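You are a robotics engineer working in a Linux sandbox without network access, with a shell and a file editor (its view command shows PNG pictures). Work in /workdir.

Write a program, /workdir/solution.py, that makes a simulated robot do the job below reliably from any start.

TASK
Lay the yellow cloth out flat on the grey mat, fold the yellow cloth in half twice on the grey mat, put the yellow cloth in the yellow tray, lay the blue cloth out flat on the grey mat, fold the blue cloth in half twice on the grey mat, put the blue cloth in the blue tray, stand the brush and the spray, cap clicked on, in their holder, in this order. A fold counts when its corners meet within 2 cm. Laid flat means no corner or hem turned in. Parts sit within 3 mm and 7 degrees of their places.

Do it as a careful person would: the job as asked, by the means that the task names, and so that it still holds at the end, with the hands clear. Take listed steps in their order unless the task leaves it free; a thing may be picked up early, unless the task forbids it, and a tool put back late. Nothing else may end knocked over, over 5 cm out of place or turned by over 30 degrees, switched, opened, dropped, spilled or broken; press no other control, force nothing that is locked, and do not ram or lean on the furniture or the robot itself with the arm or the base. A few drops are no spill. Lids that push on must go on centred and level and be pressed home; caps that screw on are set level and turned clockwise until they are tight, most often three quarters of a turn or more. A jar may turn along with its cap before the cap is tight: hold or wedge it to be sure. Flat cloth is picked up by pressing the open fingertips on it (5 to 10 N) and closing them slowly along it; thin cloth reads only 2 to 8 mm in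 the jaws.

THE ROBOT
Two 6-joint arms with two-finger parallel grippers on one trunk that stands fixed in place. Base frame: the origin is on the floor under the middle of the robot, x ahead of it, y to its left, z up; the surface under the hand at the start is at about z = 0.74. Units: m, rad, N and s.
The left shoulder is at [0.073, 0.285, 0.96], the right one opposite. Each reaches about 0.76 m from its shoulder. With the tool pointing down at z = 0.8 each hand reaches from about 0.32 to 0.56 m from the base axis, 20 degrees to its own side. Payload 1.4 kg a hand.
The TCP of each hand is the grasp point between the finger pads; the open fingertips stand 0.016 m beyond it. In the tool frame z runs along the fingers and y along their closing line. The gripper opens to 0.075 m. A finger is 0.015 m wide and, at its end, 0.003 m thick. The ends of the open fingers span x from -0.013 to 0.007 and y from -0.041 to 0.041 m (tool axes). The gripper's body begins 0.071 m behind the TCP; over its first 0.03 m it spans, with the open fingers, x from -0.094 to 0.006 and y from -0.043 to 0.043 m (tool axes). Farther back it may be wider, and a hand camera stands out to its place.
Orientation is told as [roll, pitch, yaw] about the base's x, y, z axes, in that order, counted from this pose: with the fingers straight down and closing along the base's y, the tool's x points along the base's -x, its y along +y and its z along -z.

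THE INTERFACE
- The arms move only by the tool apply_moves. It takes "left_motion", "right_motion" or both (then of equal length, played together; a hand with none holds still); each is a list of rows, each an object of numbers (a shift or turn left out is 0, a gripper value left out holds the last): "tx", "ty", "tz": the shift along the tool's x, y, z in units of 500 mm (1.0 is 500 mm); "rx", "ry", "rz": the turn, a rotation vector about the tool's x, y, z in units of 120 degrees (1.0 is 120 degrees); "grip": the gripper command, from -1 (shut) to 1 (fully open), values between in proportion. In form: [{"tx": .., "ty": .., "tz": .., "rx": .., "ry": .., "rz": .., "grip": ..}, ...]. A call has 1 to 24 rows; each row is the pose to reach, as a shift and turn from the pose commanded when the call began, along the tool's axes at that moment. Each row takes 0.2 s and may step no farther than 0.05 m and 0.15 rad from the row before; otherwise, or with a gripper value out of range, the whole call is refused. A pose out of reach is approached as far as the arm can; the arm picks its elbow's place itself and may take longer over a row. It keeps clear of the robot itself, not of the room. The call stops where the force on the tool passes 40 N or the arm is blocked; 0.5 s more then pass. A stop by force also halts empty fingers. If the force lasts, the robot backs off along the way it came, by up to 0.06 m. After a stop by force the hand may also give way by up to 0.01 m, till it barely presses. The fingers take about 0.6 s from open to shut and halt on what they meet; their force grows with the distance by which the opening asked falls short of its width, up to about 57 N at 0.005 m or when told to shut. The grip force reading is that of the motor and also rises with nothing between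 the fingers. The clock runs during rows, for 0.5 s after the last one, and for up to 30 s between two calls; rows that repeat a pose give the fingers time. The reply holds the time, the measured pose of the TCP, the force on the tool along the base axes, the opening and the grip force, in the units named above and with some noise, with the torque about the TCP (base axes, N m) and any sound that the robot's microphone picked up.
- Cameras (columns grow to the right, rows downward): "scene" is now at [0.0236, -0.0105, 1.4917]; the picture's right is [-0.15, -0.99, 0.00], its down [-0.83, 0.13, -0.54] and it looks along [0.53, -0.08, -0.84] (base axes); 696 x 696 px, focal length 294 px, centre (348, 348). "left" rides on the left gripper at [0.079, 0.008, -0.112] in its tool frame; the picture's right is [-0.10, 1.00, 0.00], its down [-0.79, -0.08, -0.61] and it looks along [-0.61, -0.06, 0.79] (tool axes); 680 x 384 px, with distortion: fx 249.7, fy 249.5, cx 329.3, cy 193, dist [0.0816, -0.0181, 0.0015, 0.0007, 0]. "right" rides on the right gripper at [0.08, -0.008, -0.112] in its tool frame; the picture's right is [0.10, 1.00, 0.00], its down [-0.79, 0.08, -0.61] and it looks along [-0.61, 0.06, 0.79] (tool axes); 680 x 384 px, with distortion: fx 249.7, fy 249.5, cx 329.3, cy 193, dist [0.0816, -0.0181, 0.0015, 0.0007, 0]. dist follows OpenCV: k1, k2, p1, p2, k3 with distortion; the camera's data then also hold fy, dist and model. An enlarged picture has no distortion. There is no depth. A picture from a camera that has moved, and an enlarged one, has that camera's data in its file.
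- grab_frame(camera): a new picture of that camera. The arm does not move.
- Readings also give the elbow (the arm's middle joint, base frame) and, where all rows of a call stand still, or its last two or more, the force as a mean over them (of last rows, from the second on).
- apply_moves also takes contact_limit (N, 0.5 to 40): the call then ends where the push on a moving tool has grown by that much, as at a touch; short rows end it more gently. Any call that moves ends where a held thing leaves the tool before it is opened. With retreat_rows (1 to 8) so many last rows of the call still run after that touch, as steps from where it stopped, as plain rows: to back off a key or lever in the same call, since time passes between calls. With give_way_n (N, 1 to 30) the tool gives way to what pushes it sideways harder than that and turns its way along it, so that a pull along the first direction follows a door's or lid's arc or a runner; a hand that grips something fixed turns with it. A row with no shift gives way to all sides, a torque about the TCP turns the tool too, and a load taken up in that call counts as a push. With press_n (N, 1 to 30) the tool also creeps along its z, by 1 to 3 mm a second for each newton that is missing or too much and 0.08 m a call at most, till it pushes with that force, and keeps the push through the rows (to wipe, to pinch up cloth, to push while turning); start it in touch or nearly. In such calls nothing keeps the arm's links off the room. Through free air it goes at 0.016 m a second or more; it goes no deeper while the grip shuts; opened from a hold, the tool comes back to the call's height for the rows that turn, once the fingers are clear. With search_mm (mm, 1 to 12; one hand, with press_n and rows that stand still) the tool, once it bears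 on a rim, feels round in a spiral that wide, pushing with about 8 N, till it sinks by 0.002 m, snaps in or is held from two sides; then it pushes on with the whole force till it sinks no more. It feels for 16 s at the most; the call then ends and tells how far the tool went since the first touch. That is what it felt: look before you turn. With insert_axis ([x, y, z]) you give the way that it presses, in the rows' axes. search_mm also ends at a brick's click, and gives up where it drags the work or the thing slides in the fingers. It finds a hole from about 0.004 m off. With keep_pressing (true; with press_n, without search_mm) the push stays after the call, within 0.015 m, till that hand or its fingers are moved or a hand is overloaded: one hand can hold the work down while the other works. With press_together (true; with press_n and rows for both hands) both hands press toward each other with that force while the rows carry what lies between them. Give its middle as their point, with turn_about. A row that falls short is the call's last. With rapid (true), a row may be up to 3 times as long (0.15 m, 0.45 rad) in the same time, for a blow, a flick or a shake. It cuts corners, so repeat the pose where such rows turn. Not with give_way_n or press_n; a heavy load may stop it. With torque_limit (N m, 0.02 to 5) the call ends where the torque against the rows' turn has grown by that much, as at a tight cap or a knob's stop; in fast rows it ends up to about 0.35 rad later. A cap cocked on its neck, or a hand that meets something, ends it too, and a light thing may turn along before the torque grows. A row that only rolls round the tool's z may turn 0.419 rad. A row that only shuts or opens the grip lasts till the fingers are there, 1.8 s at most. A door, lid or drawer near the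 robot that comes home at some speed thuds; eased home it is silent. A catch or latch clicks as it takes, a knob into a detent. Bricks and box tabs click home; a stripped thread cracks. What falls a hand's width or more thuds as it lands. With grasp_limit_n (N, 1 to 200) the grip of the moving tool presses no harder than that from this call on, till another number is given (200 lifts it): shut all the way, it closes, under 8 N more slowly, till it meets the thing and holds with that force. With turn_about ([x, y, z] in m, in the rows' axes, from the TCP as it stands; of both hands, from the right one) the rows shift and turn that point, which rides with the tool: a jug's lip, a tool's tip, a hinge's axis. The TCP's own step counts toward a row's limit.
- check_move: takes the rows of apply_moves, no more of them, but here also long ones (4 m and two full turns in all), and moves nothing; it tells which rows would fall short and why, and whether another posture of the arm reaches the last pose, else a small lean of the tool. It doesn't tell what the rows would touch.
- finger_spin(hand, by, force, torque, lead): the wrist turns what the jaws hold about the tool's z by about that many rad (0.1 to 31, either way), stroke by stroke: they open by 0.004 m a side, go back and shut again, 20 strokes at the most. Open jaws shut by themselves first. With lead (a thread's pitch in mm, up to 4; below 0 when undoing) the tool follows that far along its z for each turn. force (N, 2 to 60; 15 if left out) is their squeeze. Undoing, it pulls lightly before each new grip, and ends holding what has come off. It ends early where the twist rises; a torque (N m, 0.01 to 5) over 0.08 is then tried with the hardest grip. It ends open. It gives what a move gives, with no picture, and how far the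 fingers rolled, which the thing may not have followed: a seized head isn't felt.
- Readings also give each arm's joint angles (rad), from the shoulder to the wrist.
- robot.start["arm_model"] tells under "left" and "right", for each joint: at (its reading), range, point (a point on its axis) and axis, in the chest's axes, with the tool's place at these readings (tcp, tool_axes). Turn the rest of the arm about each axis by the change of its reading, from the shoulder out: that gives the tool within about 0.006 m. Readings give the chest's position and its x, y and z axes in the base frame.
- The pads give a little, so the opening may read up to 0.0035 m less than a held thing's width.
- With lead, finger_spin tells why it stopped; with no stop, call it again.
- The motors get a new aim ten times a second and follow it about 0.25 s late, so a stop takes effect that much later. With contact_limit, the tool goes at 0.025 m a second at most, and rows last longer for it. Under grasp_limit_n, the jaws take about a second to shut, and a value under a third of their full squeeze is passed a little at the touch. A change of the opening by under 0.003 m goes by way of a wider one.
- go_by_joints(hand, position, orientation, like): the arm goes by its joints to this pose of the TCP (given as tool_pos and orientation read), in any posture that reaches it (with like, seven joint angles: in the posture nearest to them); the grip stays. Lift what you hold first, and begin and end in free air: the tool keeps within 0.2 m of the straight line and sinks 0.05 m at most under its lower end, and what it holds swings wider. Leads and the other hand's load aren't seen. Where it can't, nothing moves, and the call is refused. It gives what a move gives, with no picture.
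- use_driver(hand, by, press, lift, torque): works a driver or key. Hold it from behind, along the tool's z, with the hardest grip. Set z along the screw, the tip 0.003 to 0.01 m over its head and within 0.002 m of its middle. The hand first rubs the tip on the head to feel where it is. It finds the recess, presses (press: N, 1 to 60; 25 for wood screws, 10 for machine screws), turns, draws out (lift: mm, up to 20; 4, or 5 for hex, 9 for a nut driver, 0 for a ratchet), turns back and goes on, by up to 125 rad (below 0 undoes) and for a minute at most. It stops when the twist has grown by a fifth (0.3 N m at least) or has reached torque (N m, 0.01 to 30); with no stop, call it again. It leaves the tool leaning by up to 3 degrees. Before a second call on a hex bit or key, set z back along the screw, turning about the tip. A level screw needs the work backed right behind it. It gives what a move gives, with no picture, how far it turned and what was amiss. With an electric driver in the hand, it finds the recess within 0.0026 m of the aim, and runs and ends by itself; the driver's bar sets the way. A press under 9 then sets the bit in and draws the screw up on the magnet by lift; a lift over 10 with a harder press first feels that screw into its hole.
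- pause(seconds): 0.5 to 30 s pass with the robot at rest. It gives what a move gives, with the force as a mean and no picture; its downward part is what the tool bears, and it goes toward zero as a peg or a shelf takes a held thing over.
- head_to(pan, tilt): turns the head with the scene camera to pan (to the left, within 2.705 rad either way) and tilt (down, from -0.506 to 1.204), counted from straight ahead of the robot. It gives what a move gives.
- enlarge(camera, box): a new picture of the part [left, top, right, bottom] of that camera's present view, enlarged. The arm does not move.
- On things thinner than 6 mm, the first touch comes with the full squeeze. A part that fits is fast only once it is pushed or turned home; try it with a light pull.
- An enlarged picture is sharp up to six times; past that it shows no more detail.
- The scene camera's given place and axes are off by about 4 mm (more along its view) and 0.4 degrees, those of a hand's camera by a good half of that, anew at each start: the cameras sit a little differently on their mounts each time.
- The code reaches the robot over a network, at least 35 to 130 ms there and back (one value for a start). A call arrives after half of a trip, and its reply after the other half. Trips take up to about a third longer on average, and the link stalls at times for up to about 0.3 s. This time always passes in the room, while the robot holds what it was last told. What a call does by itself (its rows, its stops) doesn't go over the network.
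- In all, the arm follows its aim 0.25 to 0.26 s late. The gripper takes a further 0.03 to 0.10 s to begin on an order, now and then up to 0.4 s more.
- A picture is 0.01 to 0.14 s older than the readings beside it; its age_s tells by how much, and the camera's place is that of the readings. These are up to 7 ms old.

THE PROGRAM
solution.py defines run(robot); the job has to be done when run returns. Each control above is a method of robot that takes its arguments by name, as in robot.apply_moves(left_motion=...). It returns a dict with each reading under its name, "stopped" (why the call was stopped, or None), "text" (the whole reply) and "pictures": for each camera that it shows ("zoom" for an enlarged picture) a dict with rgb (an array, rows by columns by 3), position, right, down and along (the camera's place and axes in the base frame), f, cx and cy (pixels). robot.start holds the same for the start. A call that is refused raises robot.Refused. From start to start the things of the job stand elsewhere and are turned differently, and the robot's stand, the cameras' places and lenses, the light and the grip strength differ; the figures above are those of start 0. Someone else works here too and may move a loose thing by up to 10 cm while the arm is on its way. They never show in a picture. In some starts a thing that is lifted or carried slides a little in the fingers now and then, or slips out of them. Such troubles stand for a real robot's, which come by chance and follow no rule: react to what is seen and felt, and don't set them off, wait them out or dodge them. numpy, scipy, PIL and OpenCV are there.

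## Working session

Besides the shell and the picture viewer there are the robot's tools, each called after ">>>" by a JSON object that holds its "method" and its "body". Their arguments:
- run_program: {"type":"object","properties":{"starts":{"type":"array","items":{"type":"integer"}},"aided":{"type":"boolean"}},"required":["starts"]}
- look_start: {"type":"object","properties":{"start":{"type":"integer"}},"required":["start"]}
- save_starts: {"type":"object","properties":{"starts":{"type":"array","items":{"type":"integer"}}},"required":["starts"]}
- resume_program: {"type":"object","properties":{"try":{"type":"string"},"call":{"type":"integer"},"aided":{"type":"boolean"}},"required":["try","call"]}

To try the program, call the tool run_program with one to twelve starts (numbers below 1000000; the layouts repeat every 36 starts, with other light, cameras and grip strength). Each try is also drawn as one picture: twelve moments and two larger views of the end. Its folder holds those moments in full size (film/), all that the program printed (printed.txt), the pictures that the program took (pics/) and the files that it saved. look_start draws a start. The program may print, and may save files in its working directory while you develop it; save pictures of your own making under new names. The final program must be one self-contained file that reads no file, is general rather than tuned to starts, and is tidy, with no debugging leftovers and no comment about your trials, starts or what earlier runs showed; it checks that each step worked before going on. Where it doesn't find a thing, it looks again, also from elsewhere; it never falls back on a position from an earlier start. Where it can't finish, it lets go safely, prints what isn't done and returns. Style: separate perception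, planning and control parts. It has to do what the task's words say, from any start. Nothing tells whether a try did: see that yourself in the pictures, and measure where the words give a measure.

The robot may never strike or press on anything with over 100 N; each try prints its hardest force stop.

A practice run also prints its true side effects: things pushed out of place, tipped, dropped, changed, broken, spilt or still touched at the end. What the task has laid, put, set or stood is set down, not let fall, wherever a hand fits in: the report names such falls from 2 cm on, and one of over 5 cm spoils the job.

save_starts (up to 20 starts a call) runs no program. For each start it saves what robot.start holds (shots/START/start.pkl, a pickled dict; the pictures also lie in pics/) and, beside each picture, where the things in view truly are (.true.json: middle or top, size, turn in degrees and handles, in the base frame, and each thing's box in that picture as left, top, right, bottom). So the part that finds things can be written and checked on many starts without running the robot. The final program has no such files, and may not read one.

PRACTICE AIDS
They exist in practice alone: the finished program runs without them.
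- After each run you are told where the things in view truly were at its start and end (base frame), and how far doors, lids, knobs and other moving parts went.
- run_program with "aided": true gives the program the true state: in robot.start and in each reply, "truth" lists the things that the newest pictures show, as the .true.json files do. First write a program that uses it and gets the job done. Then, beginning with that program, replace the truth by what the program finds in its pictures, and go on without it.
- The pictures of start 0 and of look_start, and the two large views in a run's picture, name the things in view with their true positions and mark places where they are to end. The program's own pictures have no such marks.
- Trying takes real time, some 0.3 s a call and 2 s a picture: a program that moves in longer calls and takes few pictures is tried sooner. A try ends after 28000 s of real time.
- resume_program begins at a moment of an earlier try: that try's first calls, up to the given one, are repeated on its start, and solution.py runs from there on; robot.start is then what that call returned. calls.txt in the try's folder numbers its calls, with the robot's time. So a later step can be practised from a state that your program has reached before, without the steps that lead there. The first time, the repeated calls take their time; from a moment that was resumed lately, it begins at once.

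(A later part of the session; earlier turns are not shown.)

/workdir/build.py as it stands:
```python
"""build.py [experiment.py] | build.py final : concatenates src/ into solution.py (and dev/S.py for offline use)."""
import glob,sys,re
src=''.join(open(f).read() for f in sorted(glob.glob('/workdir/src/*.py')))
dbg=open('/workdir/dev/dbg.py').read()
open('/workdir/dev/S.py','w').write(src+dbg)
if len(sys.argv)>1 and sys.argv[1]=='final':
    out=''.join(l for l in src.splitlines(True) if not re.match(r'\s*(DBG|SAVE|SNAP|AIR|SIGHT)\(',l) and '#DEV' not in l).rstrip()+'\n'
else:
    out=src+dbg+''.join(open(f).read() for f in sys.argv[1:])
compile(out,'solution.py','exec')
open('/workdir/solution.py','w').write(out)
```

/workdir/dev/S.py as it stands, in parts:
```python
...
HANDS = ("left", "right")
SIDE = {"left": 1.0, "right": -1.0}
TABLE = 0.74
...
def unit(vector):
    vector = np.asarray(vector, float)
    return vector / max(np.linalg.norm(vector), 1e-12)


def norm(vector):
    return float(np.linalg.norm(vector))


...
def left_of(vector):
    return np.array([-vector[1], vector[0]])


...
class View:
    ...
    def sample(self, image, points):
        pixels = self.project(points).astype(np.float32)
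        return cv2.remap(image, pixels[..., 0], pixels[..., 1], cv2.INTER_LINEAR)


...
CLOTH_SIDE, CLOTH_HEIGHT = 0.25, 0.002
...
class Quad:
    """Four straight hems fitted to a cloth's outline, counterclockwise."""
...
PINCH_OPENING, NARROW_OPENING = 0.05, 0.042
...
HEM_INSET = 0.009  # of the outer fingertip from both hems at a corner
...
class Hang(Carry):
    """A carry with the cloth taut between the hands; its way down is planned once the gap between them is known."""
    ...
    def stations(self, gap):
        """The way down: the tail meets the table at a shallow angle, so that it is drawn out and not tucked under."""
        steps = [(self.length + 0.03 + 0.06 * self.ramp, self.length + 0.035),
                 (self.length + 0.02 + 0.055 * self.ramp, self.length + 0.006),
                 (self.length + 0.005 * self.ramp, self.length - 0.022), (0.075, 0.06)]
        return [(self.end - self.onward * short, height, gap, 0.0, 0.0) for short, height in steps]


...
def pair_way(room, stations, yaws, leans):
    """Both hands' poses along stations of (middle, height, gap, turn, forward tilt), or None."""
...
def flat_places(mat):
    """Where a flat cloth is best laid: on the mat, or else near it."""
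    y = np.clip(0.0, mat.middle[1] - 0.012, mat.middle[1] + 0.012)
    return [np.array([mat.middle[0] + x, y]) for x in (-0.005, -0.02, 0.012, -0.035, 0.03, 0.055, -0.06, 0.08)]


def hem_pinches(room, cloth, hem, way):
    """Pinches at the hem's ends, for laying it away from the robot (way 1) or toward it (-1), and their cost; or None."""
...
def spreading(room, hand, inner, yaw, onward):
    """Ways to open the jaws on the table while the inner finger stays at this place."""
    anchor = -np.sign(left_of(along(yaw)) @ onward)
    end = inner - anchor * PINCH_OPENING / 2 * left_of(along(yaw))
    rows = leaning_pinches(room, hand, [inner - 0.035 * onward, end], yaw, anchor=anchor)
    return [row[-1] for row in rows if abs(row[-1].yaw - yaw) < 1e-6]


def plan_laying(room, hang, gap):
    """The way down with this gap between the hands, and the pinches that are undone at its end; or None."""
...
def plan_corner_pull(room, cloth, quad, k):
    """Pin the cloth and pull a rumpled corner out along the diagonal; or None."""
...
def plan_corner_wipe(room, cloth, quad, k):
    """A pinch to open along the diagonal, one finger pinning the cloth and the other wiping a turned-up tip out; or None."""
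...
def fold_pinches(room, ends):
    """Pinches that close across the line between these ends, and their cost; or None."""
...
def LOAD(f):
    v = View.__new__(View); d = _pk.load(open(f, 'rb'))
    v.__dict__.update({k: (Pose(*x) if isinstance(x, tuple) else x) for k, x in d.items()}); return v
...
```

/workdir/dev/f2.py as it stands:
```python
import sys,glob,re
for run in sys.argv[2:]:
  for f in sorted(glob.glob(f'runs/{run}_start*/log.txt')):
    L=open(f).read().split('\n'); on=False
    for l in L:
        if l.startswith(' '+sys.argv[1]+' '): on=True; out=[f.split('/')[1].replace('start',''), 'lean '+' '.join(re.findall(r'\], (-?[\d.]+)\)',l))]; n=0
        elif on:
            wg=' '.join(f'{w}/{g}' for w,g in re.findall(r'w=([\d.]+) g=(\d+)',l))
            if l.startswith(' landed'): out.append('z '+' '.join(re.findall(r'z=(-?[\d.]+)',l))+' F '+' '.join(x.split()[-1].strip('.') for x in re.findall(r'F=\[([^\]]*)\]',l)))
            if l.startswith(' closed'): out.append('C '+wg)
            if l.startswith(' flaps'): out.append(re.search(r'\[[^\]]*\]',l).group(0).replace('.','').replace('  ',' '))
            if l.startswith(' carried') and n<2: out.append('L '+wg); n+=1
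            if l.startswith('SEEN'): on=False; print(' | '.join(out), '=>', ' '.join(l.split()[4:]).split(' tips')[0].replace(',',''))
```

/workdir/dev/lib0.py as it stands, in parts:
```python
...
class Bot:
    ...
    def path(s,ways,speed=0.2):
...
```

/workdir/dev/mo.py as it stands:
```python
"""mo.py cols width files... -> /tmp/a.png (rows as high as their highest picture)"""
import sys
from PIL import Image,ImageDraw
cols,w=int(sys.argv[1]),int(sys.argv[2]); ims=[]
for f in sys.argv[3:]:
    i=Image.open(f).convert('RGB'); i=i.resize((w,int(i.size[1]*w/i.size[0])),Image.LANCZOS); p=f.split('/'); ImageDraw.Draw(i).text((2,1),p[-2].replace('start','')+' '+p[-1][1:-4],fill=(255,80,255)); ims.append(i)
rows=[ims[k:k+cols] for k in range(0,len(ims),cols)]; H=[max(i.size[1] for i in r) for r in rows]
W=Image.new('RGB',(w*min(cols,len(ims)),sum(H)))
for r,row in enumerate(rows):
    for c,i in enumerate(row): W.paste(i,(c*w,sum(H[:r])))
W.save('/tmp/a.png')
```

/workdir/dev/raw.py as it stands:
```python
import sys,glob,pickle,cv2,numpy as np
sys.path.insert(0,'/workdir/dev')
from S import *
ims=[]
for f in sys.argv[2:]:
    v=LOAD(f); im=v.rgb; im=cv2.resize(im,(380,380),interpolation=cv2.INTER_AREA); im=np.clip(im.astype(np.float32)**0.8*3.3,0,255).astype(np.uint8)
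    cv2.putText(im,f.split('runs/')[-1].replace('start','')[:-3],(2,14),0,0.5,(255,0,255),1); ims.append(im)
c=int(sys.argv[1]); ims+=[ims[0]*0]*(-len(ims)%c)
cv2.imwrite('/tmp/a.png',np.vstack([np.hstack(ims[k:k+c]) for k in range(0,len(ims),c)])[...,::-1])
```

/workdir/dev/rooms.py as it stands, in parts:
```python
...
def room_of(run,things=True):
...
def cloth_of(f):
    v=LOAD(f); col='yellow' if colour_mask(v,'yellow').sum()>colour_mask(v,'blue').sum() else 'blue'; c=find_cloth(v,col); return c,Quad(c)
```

View /tmp/a.png

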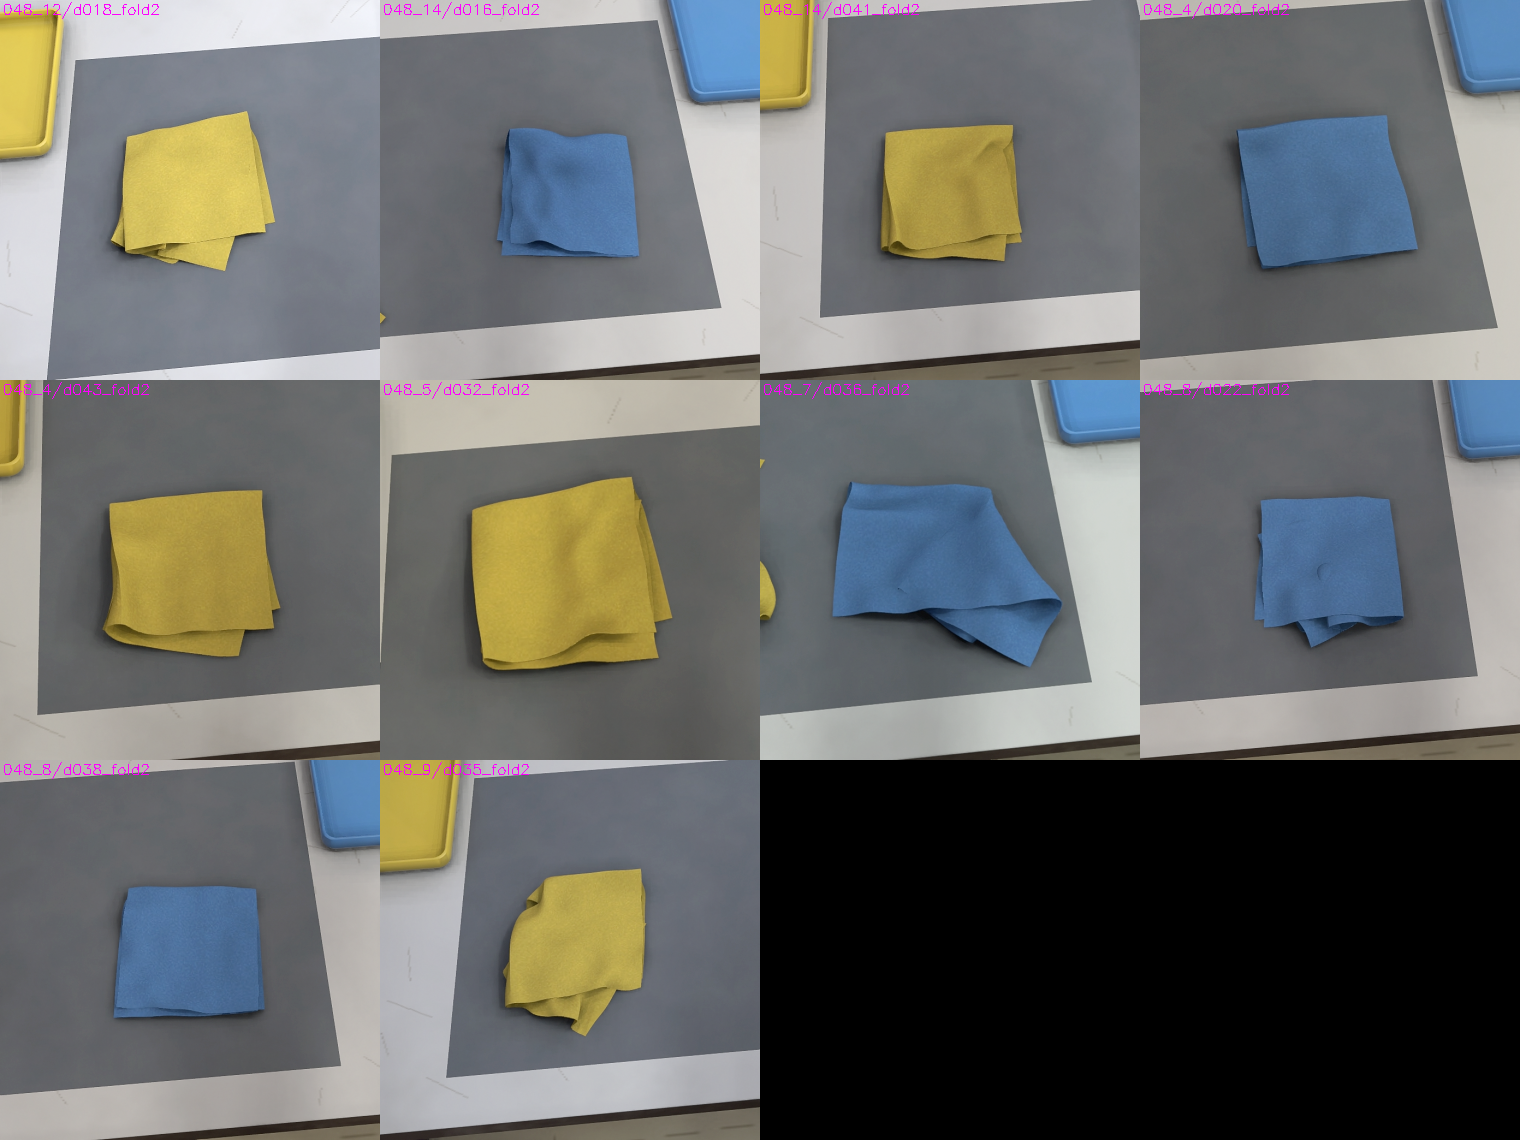

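```bash
cd /workdir; python3 dev/mo.py 5 310 $(ls runs/048_start{12,14,4,5,7,8,9}/d*_snap_lifted.jpg); grep -h "fold2\|landed 2\|landed 3" runs/048_start{12,4,8}/log.txt | cut -c1-260
```

```text
 fold2 -0.0 spine [0.468 0.077] {'left': ([0.462, 0.065], 0.5), 'right': ([0.423, -0.027], 0.6)}
 landed 23.0 l [0.459 0.067] z=-1.0 tilt=-0.3 w=41.7 g=0 F=[ 0.  1. 24.] | r [ 0.416 -0.029] z=-6.0 tilt=0.8 w=41.8 g=0 F=[-1. -2. 27.] t=144.2 #98 miss [[-2.9, 2.0], [-6.7, -2.2]]
SEEN yellow fold2 d019 A=192 len [155, 179, 125, 127] cgap [8, 43, 5, 1] hgap 31 tips [0.4, 0.0, 1.0, 0.6] over -49 [#117 t=168.1 real=452]
 fold2 0.0 spine [ 0.527 -0.065] {'left': ([0.52, 0.048], 0.5), 'right': ([0.526, -0.051], 0.6)}
 landed 23.0 l [0.515 0.05 ] z=-4.5 tilt=-1.2 w=41.8 g=0 F=[-0.  1. 26.] | r [ 0.521 -0.054] z=-4.3 tilt=0.4 w=42.2 g=0 F=[-1. -2. 22.] t=174.0 #124 miss [[-4.9, 2.6], [-4.8, -3.0]]
SEEN blue fold2 d021 A=182 len [138, 138, 126, 141] cgap [10, 3, 3, 2] hgap 7 tips [0.6, 1.0, 1.0, 1.0] over -50 [#143 t=201.1 real=599]
 fold2 -0.0 spine [0.526 0.068] {'left': ([0.525, 0.054], 0.5), 'right': ([0.517, -0.045], 0.6)}
 landed 23.0 l [0.521 0.056] z=-5.2 tilt=-1.0 w=42.3 g=0 F=[-2.  1. 27.] | r [ 0.512 -0.047] z=-6.6 tilt=1.1 w=42.2 g=0 F=[-4. -2. 26.] t=349.5 #235 miss [[-4.7, 2.4], [-4.6, -2.4]]
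SEEN yellow fold2 d044 A=186 len [164, 128, 135, 130] cgap [28, 3, 2, 5] hgap 22 tips [0.0, 1.0, 0.9, 0.2] over -33 [#254 t=380.3 real=1125]
 fold2 0.0 spine [ 0.461 -0.021] {'left': ([0.501, 0.085], 0.5), 'right': ([0.466, -0.008], 0.6)}
 landed 23.0 l [0.497 0.087] z=-5.7 tilt=-1.1 w=42.1 g=0 F=[-3.  1. 26.] | r [ 0.459 -0.011] z=-6.4 tilt=0.6 w=41.5 g=0 F=[-1. -3. 26.] t=227.1 #141 miss [[-4.0, 2.0], [-6.8, -2.6]]
SEEN blue fold2 d023 A=173 len [135, 121, 138, 134] cgap [7, 4, 0, 11] hgap 16 tips [0.4, 0.6, 1.0, 0.0] over -39 [#159 t=253.8 real=650]
 fold2 0.0 spine [ 0.461 -0.022] {'left': ([0.502, 0.083], 0.5), 'right': ([0.466, -0.008], 0.6)}
 landed 23.0 l [0.498 0.086] z=-4.5 tilt=-0.4 w=42.1 g=0 F=[ 0.  0. 24.] | r [ 0.457 -0.013] z=-8.7 tilt=0.9 w=42.0 g=0 F=[-3. -3. 26.] t=382.7 #242 miss [[-3.5, 2.5], [-8.8, -4.8]]
SEEN blue fold2 d039 A=174 len [133, 126, 137, 134] cgap [4, 3, 5, 2] hgap 2 tips [0.8, 0.8, 0.5, 1.0] over -55 [#261 t=404.5 real=1123]
```

View /tmp/a.png

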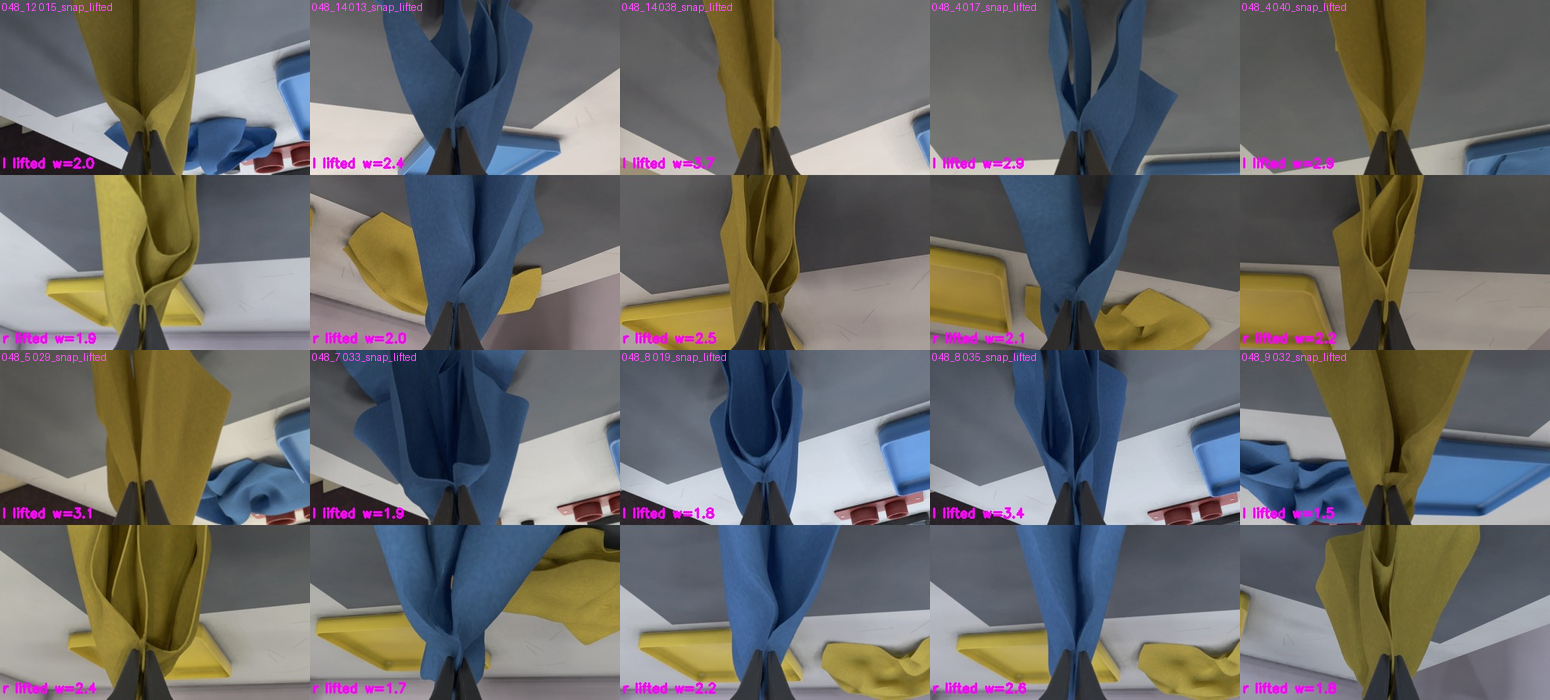

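```bash
cd /workdir; cat > /tmp/h.py <<'E'
import sys,glob,re,cv2,numpy as np
sys.path.insert(0,'/workdir/dev')
from S import *
ims=[]
for st in (12,14,4,5,7,8,9):
    d=f'runs/048_start{st}'; L=open(d+'/log.txt').read().split('\n')
    for i,l in enumerate(L):
        if l.startswith(' fold2'):
            seen=[x for x in L[:i] if x.startswith('SEEN')][-1]; n=int(re.search(r' d(\d+) ',seen).group(1))-1
            f=glob.glob(f'{d}/d{n:03d}_*.pk')[0]; v=LOAD(f)
            spine=np.array([float(x) for x in re.search(r'spine \[(.*?)\]',l).group(1).split()])
            P=[np.array(eval(x)) for x in re.findall(r'\((\[.*?\]),',l)]; P.sort(key=lambda p:norm(p-spine)); u=unit(P[1]-P[0]); c=P[1]
            a,b=np.meshgrid(np.arange(-0.14,0.14,0.00037),np.arange(-0.02,0.035,0.00037))
            pts=c+a[...,None]*left_of(u)+b[...,None]*u
            im=v.sample(v.rgb,np.dstack([pts,np.full(a.shape,TABLE+0.002)])); im=np.clip(im.astype(np.float32)**0.8*3.3,0,255).astype(np.uint8).copy()
            cv2.circle(im,(378,54),3,(255,0,255),-1); cv2.putText(im,f'{st} d{n}',(2,14),0,0.5,(255,0,255),1); ims.append(im)
cv2.imwrite('/tmp/a.png',np.vstack([np.hstack(ims[k:k+2]) for k in range(0,10,2)])[...,::-1])
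E
python3 /tmp/h.py; for r in 044 045 046 047; do python3 dev/f2.py fold2 $r; done
```

```text
044_12 | lean 0.5 0.6 | z -2.5 -8.5 F 26 27 | C 1.8/49 2.0/52 | [129 85] | [91 99] | z -7.2 F 28 | C 0.0/45 | z -7.3 F 30 | C 1.7/59 | [119 87] => A=296 len [248 132 223 125] cgap [7 13 4 2] hgap 8
```

View /tmp/a.png

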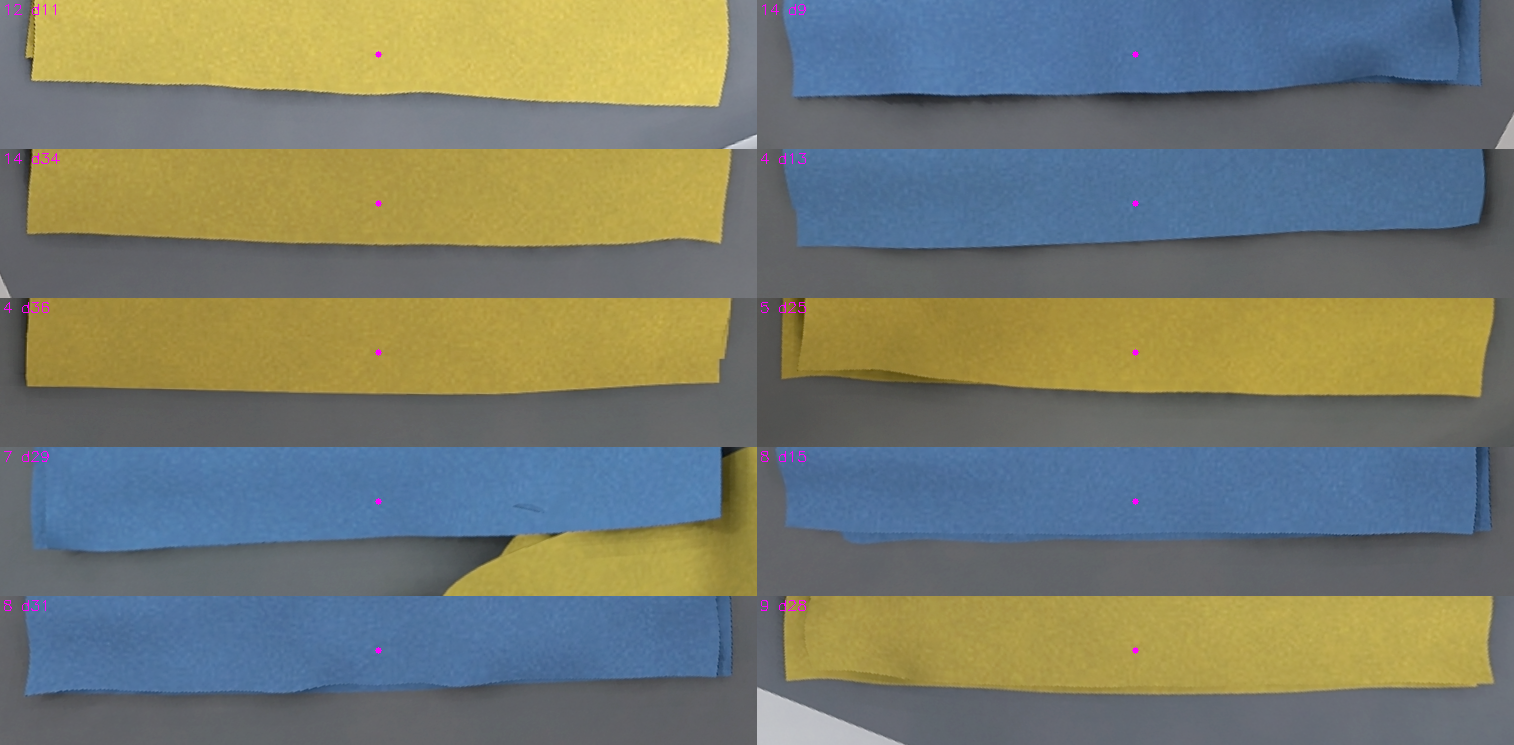

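```bash
cd /workdir; for s in 5 2 1 24 6; do echo == $s; grep -E "^SEEN|!|FORCED" runs/048_start$s/log.txt | sed 's/SEEN [a-z]* //; s/real=[0-9]*//' | cut -c1-170; done
```

```text
== 5
heap d003 A=292 len [193, 203, 147, 187] cgap [32, 21, 22, 9] hgap 23 tips [0.0, 0.0, 0.0, 0.0] over 221 [#41 t=45.6 ]
drag d005 A=310 len [205, 203, 147, 189] cgap [30, 21, 16, 10] hgap 18 tips [0.0, 0.0, 0.0, 0.0] over 217 [#54 t=67.9 ]
drag d007 A=309 len [195, 202, 143, 199] cgap [29, 23, 15, 16] hgap 20 tips [0.0, 0.0, 0.0, 0.0] over 216 [#76 t=99.6 ]
drag d009 A=584 len [265, 236, 225, 254] cgap [4, 25, 13, 6] hgap 12 tips [1.0, 0.0, 0.0, 1.0] over 3 [#88 t=118.3 ]
hang d011 A=562 len [253, 255, 257, 197] cgap [21, 6, 15, 0] hgap 8 tips [0.0, 0.8, 0.3, 1.0] over -24 [#106 t=147.7 ]
   ! 115 apply_moves left hand out of reach, approached as far as the arm can row 1 (row 1: the arm would meet the other arm; short by 0.007 m and 0.0 rad) ['the right fo
   ! 116 apply_moves None ['the right forearm leant on something, up to 8 N']
hang d013 A=629 len [251, 250, 257, 253] cgap [13, 1, 7, 2] hgap 12 tips [0.2, 0.9, 1.0, 1.0] over -17 [#128 t=189.8 ]
corner_wipe d015 A=629 len [248, 250, 257, 254] cgap [6, 1, 7, 1] hgap 7 tips [0.9, 0.9, 1.0, 1.0] over -18 [#137 t=201.5 ]
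hang d017 A=631 len [251, 254, 259, 246] cgap [11, 1, 7, 2] hgap 7 tips [0.3, 0.9, 0.9, 1.0] over -26 [#157 t=234.2 ]
hang d019 A=638 len [256, 251, 257, 252] cgap [10, 1, 6, 1] hgap 7 tips [0.6, 0.9, 1.0, 0.9] over -22 [#177 t=265.1 ]
   ! 185 apply_moves None ['the left forearm leant on something, up to 5 N']
hang d021 A=637 len [257, 249, 256, 252] cgap [10, 1, 4, 0] hgap 7 tips [0.6, 1.0, 0.9, 0.9] over -19 [#196 t=296.5 ]
hang d023 A=634 len [253, 256, 258, 244] cgap [5, 1, 5, 2] hgap 4 tips [0.9, 1.0, 1.0, 0.9] over -23 [#216 t=331.7 ]
fold1 d026 A=333 len [263, 132, 257, 125] cgap [0, 5, 2, 2] hgap 4 tips [1.0, 0.9, 0.8, 0.9] over -6 [#236 t=364.1 ]
fold2 d033 A=180 len [137, 153, 126, 132] cgap [6, 17, 4, 4] hgap 15 tips [0.1, 0.0, 0.7, 0.5] over -39 [#260 t=394.5 ]
== 2
heap d003 A=266 len [157, 240, 149, 152] cgap [20, 22, 35, 7] hgap 19 tips [0.0, 0.0, 0.0, 0.0] over 171 [#39 t=44.5 ]
drag d005 A=596 len [261, 247, 228, 250] cgap [1, 23, 9, 3] hgap 10 tips [1.0, 0.0, 0.8, 1.0] over 34 [#52 t=66.5 ]
hang d007 A=640 len [257, 252, 250, 256] cgap [1, 11, 1, 5] hgap 4 tips [0.9, 0.1, 0.9, 0.9] over -22 [#71 t=99.1 ]
hang d009 A=626 len [256, 259, 255, 235] cgap [6, 2, 11, 0] hgap 5 tips [1.0, 1.0, 0.1, 0.9] over -34 [#88 t=132.8 ]
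stretch d011 A=641 len [252, 259, 254, 252] cgap [4, 1, 12, 1] hgap 5 tips [1.0, 1.0, 0.1, 1.0] over -36 [#100 t=152.7 ]
hang d013 A=556 len [262, 262, 253, 185] cgap [11, 7, 12, 0] hgap 6 tips [0.0, 1.0, 0.1, 0.9] over -7 [#118 t=187.2 ]
stretch d015 A=638 len [251, 259, 256, 250] cgap [7, 1, 12, 0] hgap 5 tips [1.0, 1.0, 0.1, 0.9] over 4 [#130 t=207.6 ]
hang d017 A=622 len [249, 259, 256, 236] cgap [2, 0, 13, 1] hgap 5 tips [0.8, 1.0, 0.0, 0.9] over -27 [#148 t=246.8 ]
stretch d019 A=643 len [251, 255, 255, 255] cgap [0, 1, 11, 1] hgap 3 tips [0.9, 1.0, 0.0, 1.0] over -17 [#158 t=264.1 ]
hang d021 A=637 len [257, 253, 245, 257] cgap [0, 13, 0, 7] hgap 4 tips [0.9, 0.0, 1.0, 1.0] over -29 [#175 t=300.8 ]
hang d023 A=626 len [256, 256, 256, 237] cgap [6, 1, 11, 1] hgap 6 tips [1.0, 1.0, 0.1, 1.0] over -31 [#193 t=333.5 ]
FORCED flat
fold1 d026 A=288 len [135, 248, 109, 248] cgap [14, 7, 25, 5] hgap 22 tips [0.0, 1.0, 0.0, 0.6] over -8 [#214 t=367.4 ]
hang d028 A=248 len [265, 110, 238, 97] cgap [9, 22, 5, 3] hgap 16 tips [0.8, 0.0, 1.0, 0.9] over 8 [#232 t=401.8 ]
== 1
heap d003 A=168 len [227, 100, 133, 164] cgap [34, 11, 5, 3] hgap 17 tips [0.0, 0.0, 0.8, 0.9] over 235 [#41 t=46.5 ]
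drag d005 A=591 len [246, 233, 251, 252] cgap [1, 8, 19, 13] hgap 9 tips [0.9, 0.2, 0.0, 0.9] over -6 [#53 t=68.2 ]
stretch d007 A=591 len [245, 236, 248, 251] cgap [1, 5, 15, 12] hgap 9 tips [0.8, 0.3, 0.2, 0.9] over -8 [#63 t=82.9 ]
corner_wipe d009 A=591 len [248, 237, 245, 253] cgap [1, 6, 18, 12] hgap 14 tips [0.8, 0.3, 0.0, 0.9] over -7 [#73 t=97.9 ]
turn d011 A=522 len [256, 207, 251, 205] cgap [3, 6, 1, 1] hgap 3 tips [0.9, 1.0, 0.9, 0.9] over -21 [#88 t=123.1 ]
hang d013 A=613 len [251, 251, 254, 239] cgap [5, 2, 3, 3] hgap 8 tips [0.8, 0.9, 0.9, 1.0] over -25 [#105 t=152.0 ]
stretch d015 A=617 len [248, 247, 257, 247] cgap [6, 2, 4, 2] hgap 9 tips [0.8, 0.9, 0.9, 1.0] over -18 [#117 t=170.8 ]
stretch d017 A=586 len [248, 247, 252, 227] cgap [2, 5, 8, 7] hgap 6 tips [0.8, 1.0, 0.9, 0.9] over -12 [#140 t=208.0 ]
stretch d019 A=624 len [250, 248, 254, 252] cgap [6, 3, 6, 5] hgap 4 tips [0.9, 0.9, 0.9, 1.0] over -7 [#152 t=226.6 ]
hang d021 A=618 len [246, 251, 257, 244] cgap [3, 2, 5, 6] hgap 6 tips [0.8, 0.9, 0.9, 1.0] over -19 [#169 t=255.6 ]
hang d023 A=592 len [253, 224, 258, 248] cgap [1, 4, 14, 7] hgap 6 tips [0.8, 0.9, 0.0, 1.0] over -18 [#192 t=296.3 ]
stretch d025 A=594 len [251, 236, 250, 243] cgap [1, 10, 10, 6] hgap 9 tips [0.8, 0.7, 0.0, 1.0] over -19 [#202 t=311.7 ]
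FORCED flat
fold1 d028 A=336 len [125, 258, 131, 276] cgap [19, 6, 3, 5] hgap 18 tips [0.0, 0.7, 0.7, 1.0] over -3 [#221 t=341.4 ]
hang d030 A=289 len [101, 252, 124, 281] cgap [16, 9, 0, 8] hgap 16 tips [0.9, 0.6, 0.9, 0.8] over 4 [#239 t=372.1 ]
hang d032 A=312 len [247, 153, 275, 106] cgap [10, 9, 30, 8] hgap 18 tips [1.0, 0.9, 0.0, 0.0] over -9 [#256 t=401.5 ]
== 24
heap d003 A=146 len [160, 165, 280, 42] cgap [1, 9, 53, 0] hgap 17 tips [0.0, 0.0, 0.0, 0.7] over 212 [#41 t=48.7 ]
drag d005 A=340 len [169, 208, 216, 180] cgap [0, 13, 21, 53] hgap 40 tips [0.7, 0.0, 0.0, 0.0] over -14 [#53 t=70.9 ]
span d007 A=280 len [218, 343, 163, 67] cgap [20, 40, 27, 6] hgap 14 tips [0.0, 0.0, 0.0, 0.0] over -17 [#72 t=100.8 ]
hang d009 A=316 len [179, 311, 179, 311] cgap [94, 12, 34, 96] hgap 84 tips [0.0, 0.0, 0.0, 0.0] over -31 [#92 t=136.3 ]
drag d011 A=298 len [281, 166, 281, 166] cgap [18, 38, 89, 54] hgap 64 tips [0.0, 0.0, 0.0, 0.0] over -2 [#105 t=160.1 ]
span d013 A=469 len [246, 283, 125, 252] cgap [6, 1, 3, 8] hgap 6 tips [0.8, 0.0, 0.7, 0.6] over -1 [#121 t=189.5 ]
hang d015 A=526 len [274, 191, 223, 251] cgap [18, 2, 3, 7] hgap 22 tips [0.0, 0.0, 0.6, 0.0] over -31 [#140 t=221.1 ]
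hang d017 A=556 len [220, 243, 227, 252] cgap [6, 7, 6, 2] hgap 25 tips [0.0, 0.8, 0.9, 1.0] over -11 [#159 t=254.3 ]
hang d019 A=589 len [250, 225, 254, 248] cgap [3, 4, 6, 5] hgap 6 tips [1.0, 0.6, 0.9, 1.0] over -20 [#179 t=287.0 ]
hang d021 A=542 len [213, 258, 214, 246] cgap [1, 6, 2, 0] hgap 13 tips [1.0, 1.0, 1.0, 1.0] over -14 [#198 t=323.7 ]
stretch d023 A=577 len [261, 256, 196, 255] cgap [8, 4, 1, 1] hgap 12 tips [0.9, 1.0, 1.0, 0.0] over -13 [#210 t=342.6 ]
stretch d025 A=578 len [253, 251, 209, 252] cgap [6, 4, 0, 4] hgap 8 tips [0.9, 1.0, 1.0, 0.9] over -12 [#222 t=361.9 ]
hang d027 A=520 len [246, 189, 251, 226] cgap [4, 1, 1, 2] hgap 22 tips [0.6, 0.0, 1.0, 0.9] over -20 [#242 t=397.3 ]
== 6
heap d003 A=288 len [158, 240, 139, 177] cgap [22, 29, 16, 14] hgap 26 tips [0.0, 0.0, 0.0, 0.0] over 131 [#41 t=47.0 ]
drag d005 A=496 len [256, 188, 213, 263] cgap [7, 16, 11, 14] hgap 9 tips [0.9, 0.0, 0.0, 1.0] over -13 [#54 t=69.8 ]
stretch d007 A=587 len [257, 240, 223, 255] cgap [4, 13, 14, 1] hgap 8 tips [1.0, 0.3, 0.0, 0.9] over 3 [#66 t=87.8 ]
hang d009 A=644 len [256, 256, 253, 252] cgap [4, 1, 7, 1] hgap 2 tips [1.0, 0.9, 0.3, 0.9] over -33 [#84 t=124.7 ]
fold1 d012 A=326 len [127, 260, 126, 255] cgap [1, 3, 2, 2] hgap 2 tips [1.0, 1.0, 0.9, 0.9] over -18 [#102 t=152.6 ]
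hang d015 A=297 len [259, 134, 237, 108] cgap [12, 7, 7, 4] hgap 12 tips [0.8, 1.0, 0.5, 0.2] over -38 [#120 t=184.1 ]
hang d017 A=323 len [252, 130, 267, 121] cgap [1, 1, 5, 11] hgap 2 tips [1.0, 1.0, 1.0, 0.0] over -32 [#138 t=218.1 ]
hang d019 A=315 len [133, 259, 114, 255] cgap [2, 6, 6, 8] hgap 6 tips [1.0, 1.0, 0.6, 0.0] over -30 [#155 t=246.9 ]
hang d021 A=290 len [168, 265, 93, 205] cgap [32, 16, 4, 2] hgap 26 tips [0.0, 0.9, 0.3, 0.6] over -42 [#174 t=278.2 ]
span d023 A=368 len [226, 251, 226, 251] cgap [2, 39, 118, 52] hgap 83 tips [1.0, 0.0, 0.0, 0.0] over -33 [#191 t=309.1 ]
hang d025 A=518 len [237, 229, 254, 204] cgap [20, 5, 11, 14] hgap 27 tips [0.0, 0.0, 0.9, 0.7] over -13 [#209 t=341.6 ]
hang d027 A=519 len [247, 209, 260, 209] cgap [2, 1, 23, 15] hgap 17 tips [0.9, 1.0, 0.0, 0.2] over 4 [#227 t=373.3 ]
stretch d029 A=521 len [247, 212, 258, 211] cgap [2, 1, 25, 20] hgap 21 tips [0.9, 1.0, 0.0, 0.0] over 4 [#238 t=390.3 ]
```

```bash
cd /workdir; python3 dev/raw.py 4 runs/048_start5/d0{02,04,06,14,16,18,20,22}_*.pk runs/048_start2/d0{06,18}_*.pk runs/048_start1/d0{18,20}_*.pk; grep -A12 "SEEN yellow heap" runs/048_start5/log.txt | cut -c1-200
```

```text
SEEN yellow heap d003 A=292 len [193, 203, 147, 187] cgap [32, 21, 22, 9] hgap 23 tips [0.0, 0.0, 0.0, 0.0] over 221 [#41 t=45.6 real=107]
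STATE 0
 drag 0.055 left [0.276 0.23 ] [ 0.46  -0.107  0.752] 4
 landed 7.0 l [0.284 0.229] z=2.4 tilt=-0.4 w=42.0 g=0 F=[ 1. -1.  6.] t=54.7 #47 miss [[8.4, -1.2]]
 closed l [0.283 0.231] z=2.3 tilt=0.4 w=1.6 g=1 F=[1. 0. 6.] t=57.2 #48
 carried l [ 0.461 -0.11 ] z=13.1 tilt=-16.8 w=0.2 g=41 F=[-10.   9.   1.] t=61.6 #49
SEEN yellow drag d005 A=310 len [205, 203, 147, 189] cgap [30, 21, 16, 10] hgap 18 tips [0.0, 0.0, 0.0, 0.0] over 217 [#54 t=67.9 real=156]
STATE 0
 drag 0.055 left [0.277 0.219] [ 0.46  -0.107  0.752] 4
 landed 7.0 l [0.279 0.218] z=1.8 tilt=0.2 w=41.8 g=0 F=[-2.  2.  9.] t=74.1 #59 miss [[1.3, -0.9]]
 closed l [0.277 0.221] z=2.1 tilt=0.8 w=0.2 g=41 F=[2. 2. 8.] t=76.7 #60
 landed 11.0 l [0.287 0.218] z=1.7 tilt=-0.4 w=41.4 g=0 F=[-0.  1.  9.] t=83.3 #65 miss [[9.5, -1.2]]
 closed l [0.285 0.224] z=1.2 tilt=1.1 w=0.0 g=41 F=[-0.  0. 10.] t=85.8 #66
```

View /tmp/a.png

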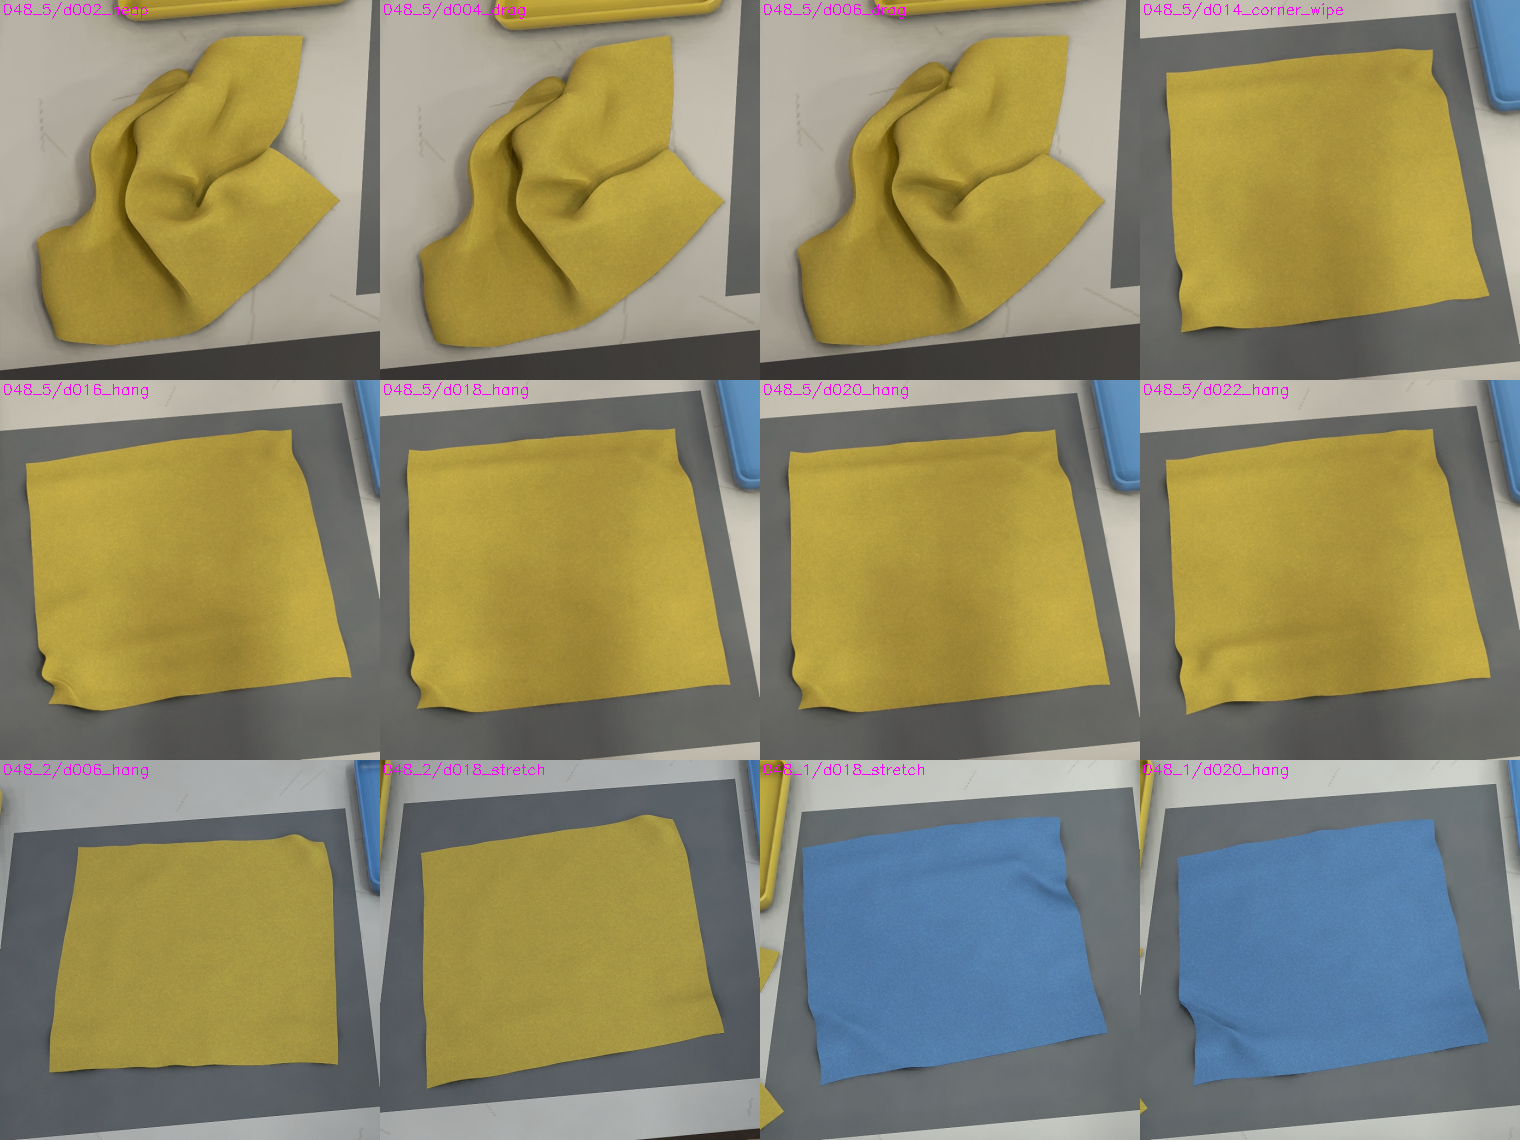

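```bash
cd /workdir; python3 build.py dev/e23.py >/dev/null; cat dev/rooms.py; cat > /tmp/t.py <<'E'
import sys,time; sys.path.insert(0,'/workdir/dev')
from rooms import *
room=room_of('048_start2'); 
for n in ('d006_hang','d018_stretch','d010_stretch'):
    cl=cloth_of(f'/workdir/runs/048_start2/{n}.pk'); q=Quad(cl); k=int(q.corner_gaps.argmax()); print(n,q.corners.round(3).tolist(),k,room.mat)
    print(' wipe',plan_corner_wipe(room,cl,q,k),'pull',bool(plan_corner_pull(room,cl,q,k)))
    for j in (1,2):
        hem=q.hem((k+j)%4,cl)
        for way in (1.,-1.):
            pair=hem_pinches(room,cl,hem,-way); print('  ',j,way,pair and (pair[0],{h:round(y,2) for h,y in pair[2].items()}))
            if pair:
                length=CLOTH_SIDE - HEM_INSET - PINCH_OPENING; gap=0.232
                for t in flat_places(room.mat)+[room.mat.middle-[0.08,0]]:
                    hang = Hang(pair[1], [], np.array([way,0]), pair[2], t + np.array([way,0]) * (length - CLOTH_SIDE / 2), length, gap, 0.55, True)
                    sp=[len(spreading(room, hand, hang.end + [0, SIDE[hand] * gap / 2], hang.yaws[hand], hang.onward)) for hand in HANDS]
                    print('     ',t.round(3),sp,bool(plan_laying(room,hang,gap)), bool(pair_way(room,hang.stations(gap)+[(hang.end,0.012,gap,0,0)],hang.yaws,dict.fromkeys(HANDS,0.1))))
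room=room_of('048_start6'); cl=cloth_of('/workdir/runs/048_start6/d011_fold1.pk'); q=Quad(cl); print(q.corners.round(3), room.mat)
k=int(np.argmax(q.lengths)); print(q.midpoints[[k,k-2]], fold_pinches(room,q.midpoints[[k,k-2]]))
E
python3 /tmp/t.py; grep "fold1" runs/048_start6/log.txt; grep -E "^SEEN" runs/048_start8/log.txt | sed 's/SEEN [a-z]* //; s/real=[0-9]*//' | cut -c1-150
```

```text
import sys,glob,pickle; sys.path.insert(0,'/workdir/dev')
from S import *
class _M: pass
def room_of(run,things=True):
    d=pickle.load(open(f'/workdir/runs/{run}/cal.pk','rb')); arms={h:Arm(h) for h in HANDS}
    for h in HANDS: arms[h].errors=d[h]
    room=Room(arms,Square(*d['mat']))
    room.trays={c:Square(room.mat.place([0.14,s*0.272]),0.0) for c,s in (('yellow',1),('blue',-1))}
    if things:
        for c,t in room.trays.items(): room.things[c+' tray']=rim_balls(t)
        j=ItemJob.__new__(ItemJob); j.room=room; j.holder=None; j.bodies={}; j.view=LOAD(sorted(glob.glob(f'/workdir/runs/{run}/d*_items.pk'))[0]); j.note(j.view); j.enter()
    return room
def cloth_of(f):
    v=LOAD(f); col='yellow' if colour_mask(v,'yellow').sum()>colour_mask(v,'blue').sum() else 'blue'; c=find_cloth(v,col); return c,Quad(c)
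 fold1 110.0 [0.61, 0.41] {'left': ([0.486, 0.114], 0.2), 'right': ([0.484, -0.112], 0.2)}
SEEN yellow fold1 d012 A=326 len [127, 260, 126, 255] cgap [1, 3, 2, 2] hgap 2 tips [1.0, 1.0, 0.9, 0.9] over -18 [#102 t=152.6 real=382]
heap d003 A=178 len [199, 133, 198, 95] cgap [3, 11, 30, 13] hgap 33 tips [0.0, 0.0, 0.0, 0.0] over 242 [#41 t=46.3 ]
drag d005 A=447 len [187, 217, 245, 220] cgap [5, 18, 17, 18] hgap 22 tips [0.9, 0.0, 0.0, 0.0] over -21 [#54 t=70.3 ]
hang d007 A=615 len [260, 258, 229, 245] cgap [5, 2, 5, 3] hgap 18 tips [0.8, 1.0, 0.8, 0.0] over -18 [#74 t=106.7 ]
stretch d009 A=619 len [244, 256, 260, 233] cgap [0, 4, 3, 4] hgap 16 tips [0.0, 0.9, 1.0, 0.8] over -24 [#86 t=125.0 ]
corner_wipe d011 A=619 len [243, 256, 260, 234] cgap [1, 4, 2, 5] hgap 16 tips [0.0, 0.8, 1.0, 0.8] over -24 [#97 t=141.5 ]
hang d013 A=646 len [253, 252, 258, 254] cgap [0, 2, 1, 3] hgap 1 tips [1.0, 0.8, 1.0, 1.0] over -29 [#116 t=190.2 ]
fold1 d016 A=329 len [256, 126, 262, 129] cgap [1, 3, 7, 2] hgap 3 tips [1.0, 0.9, 0.6, 0.9] over -24 [#136 t=219.3 ]
fold2 d023 A=173 len [135, 121, 138, 134] cgap [7, 4, 0, 11] hgap 16 tips [0.4, 0.6, 1.0, 0.0] over -39 [#159 t=253.8 ]
span d025 A=317 len [225, 186, 100, 236] cgap [13, 10, 1, 6] hgap 16 tips [0.0, 0.3, 0.0, 1.0] over -34 [#176 t=281.3 ]
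hang d027 A=560 len [234, 248, 259, 201] cgap [0, 13, 5, 7] hgap 36 tips [0.0, 1.0, 0.8, 1.0] over 6 [#196 t=312.4 ]
hang d029 A=637 len [253, 251, 258, 249] cgap [1, 4, 1, 6] hgap 6 tips [1.0, 0.8, 1.0, 0.9] over -24 [#216 t=345.7 ]
fold1 d032 A=327 len [256, 127, 260, 126] cgap [0, 2, 3, 1] hgap 2 tips [1.0, 0.9, 0.8, 1.0] over -20 [#237 t=374.7 ]
fold2 d039 A=174 len [133, 126, 137, 134] cgap [4, 3, 5, 2] hgap 2 tips [0.8, 0.8, 0.5, 1.0] over -55 [#261 t=404.5 ]
NoneTraceback (most recent call last):
  File "/tmp/t.py", line 5, in <module>
    cl=cloth_of(f'/workdir/runs/048_start2/{n}.pk'); q=Quad(cl); k=int(q.corner_gaps.argmax()); print(n,q.corners.round(3).tolist(),k,room.mat)
                                                       ~~~~^^^^
  File "/workdir/dev/S.py", line 648, in __init__
    outline = cloth.outline
              ^^^^^^^^^^^^^
AttributeError: 'tuple' object has no attribute 'outline'
```

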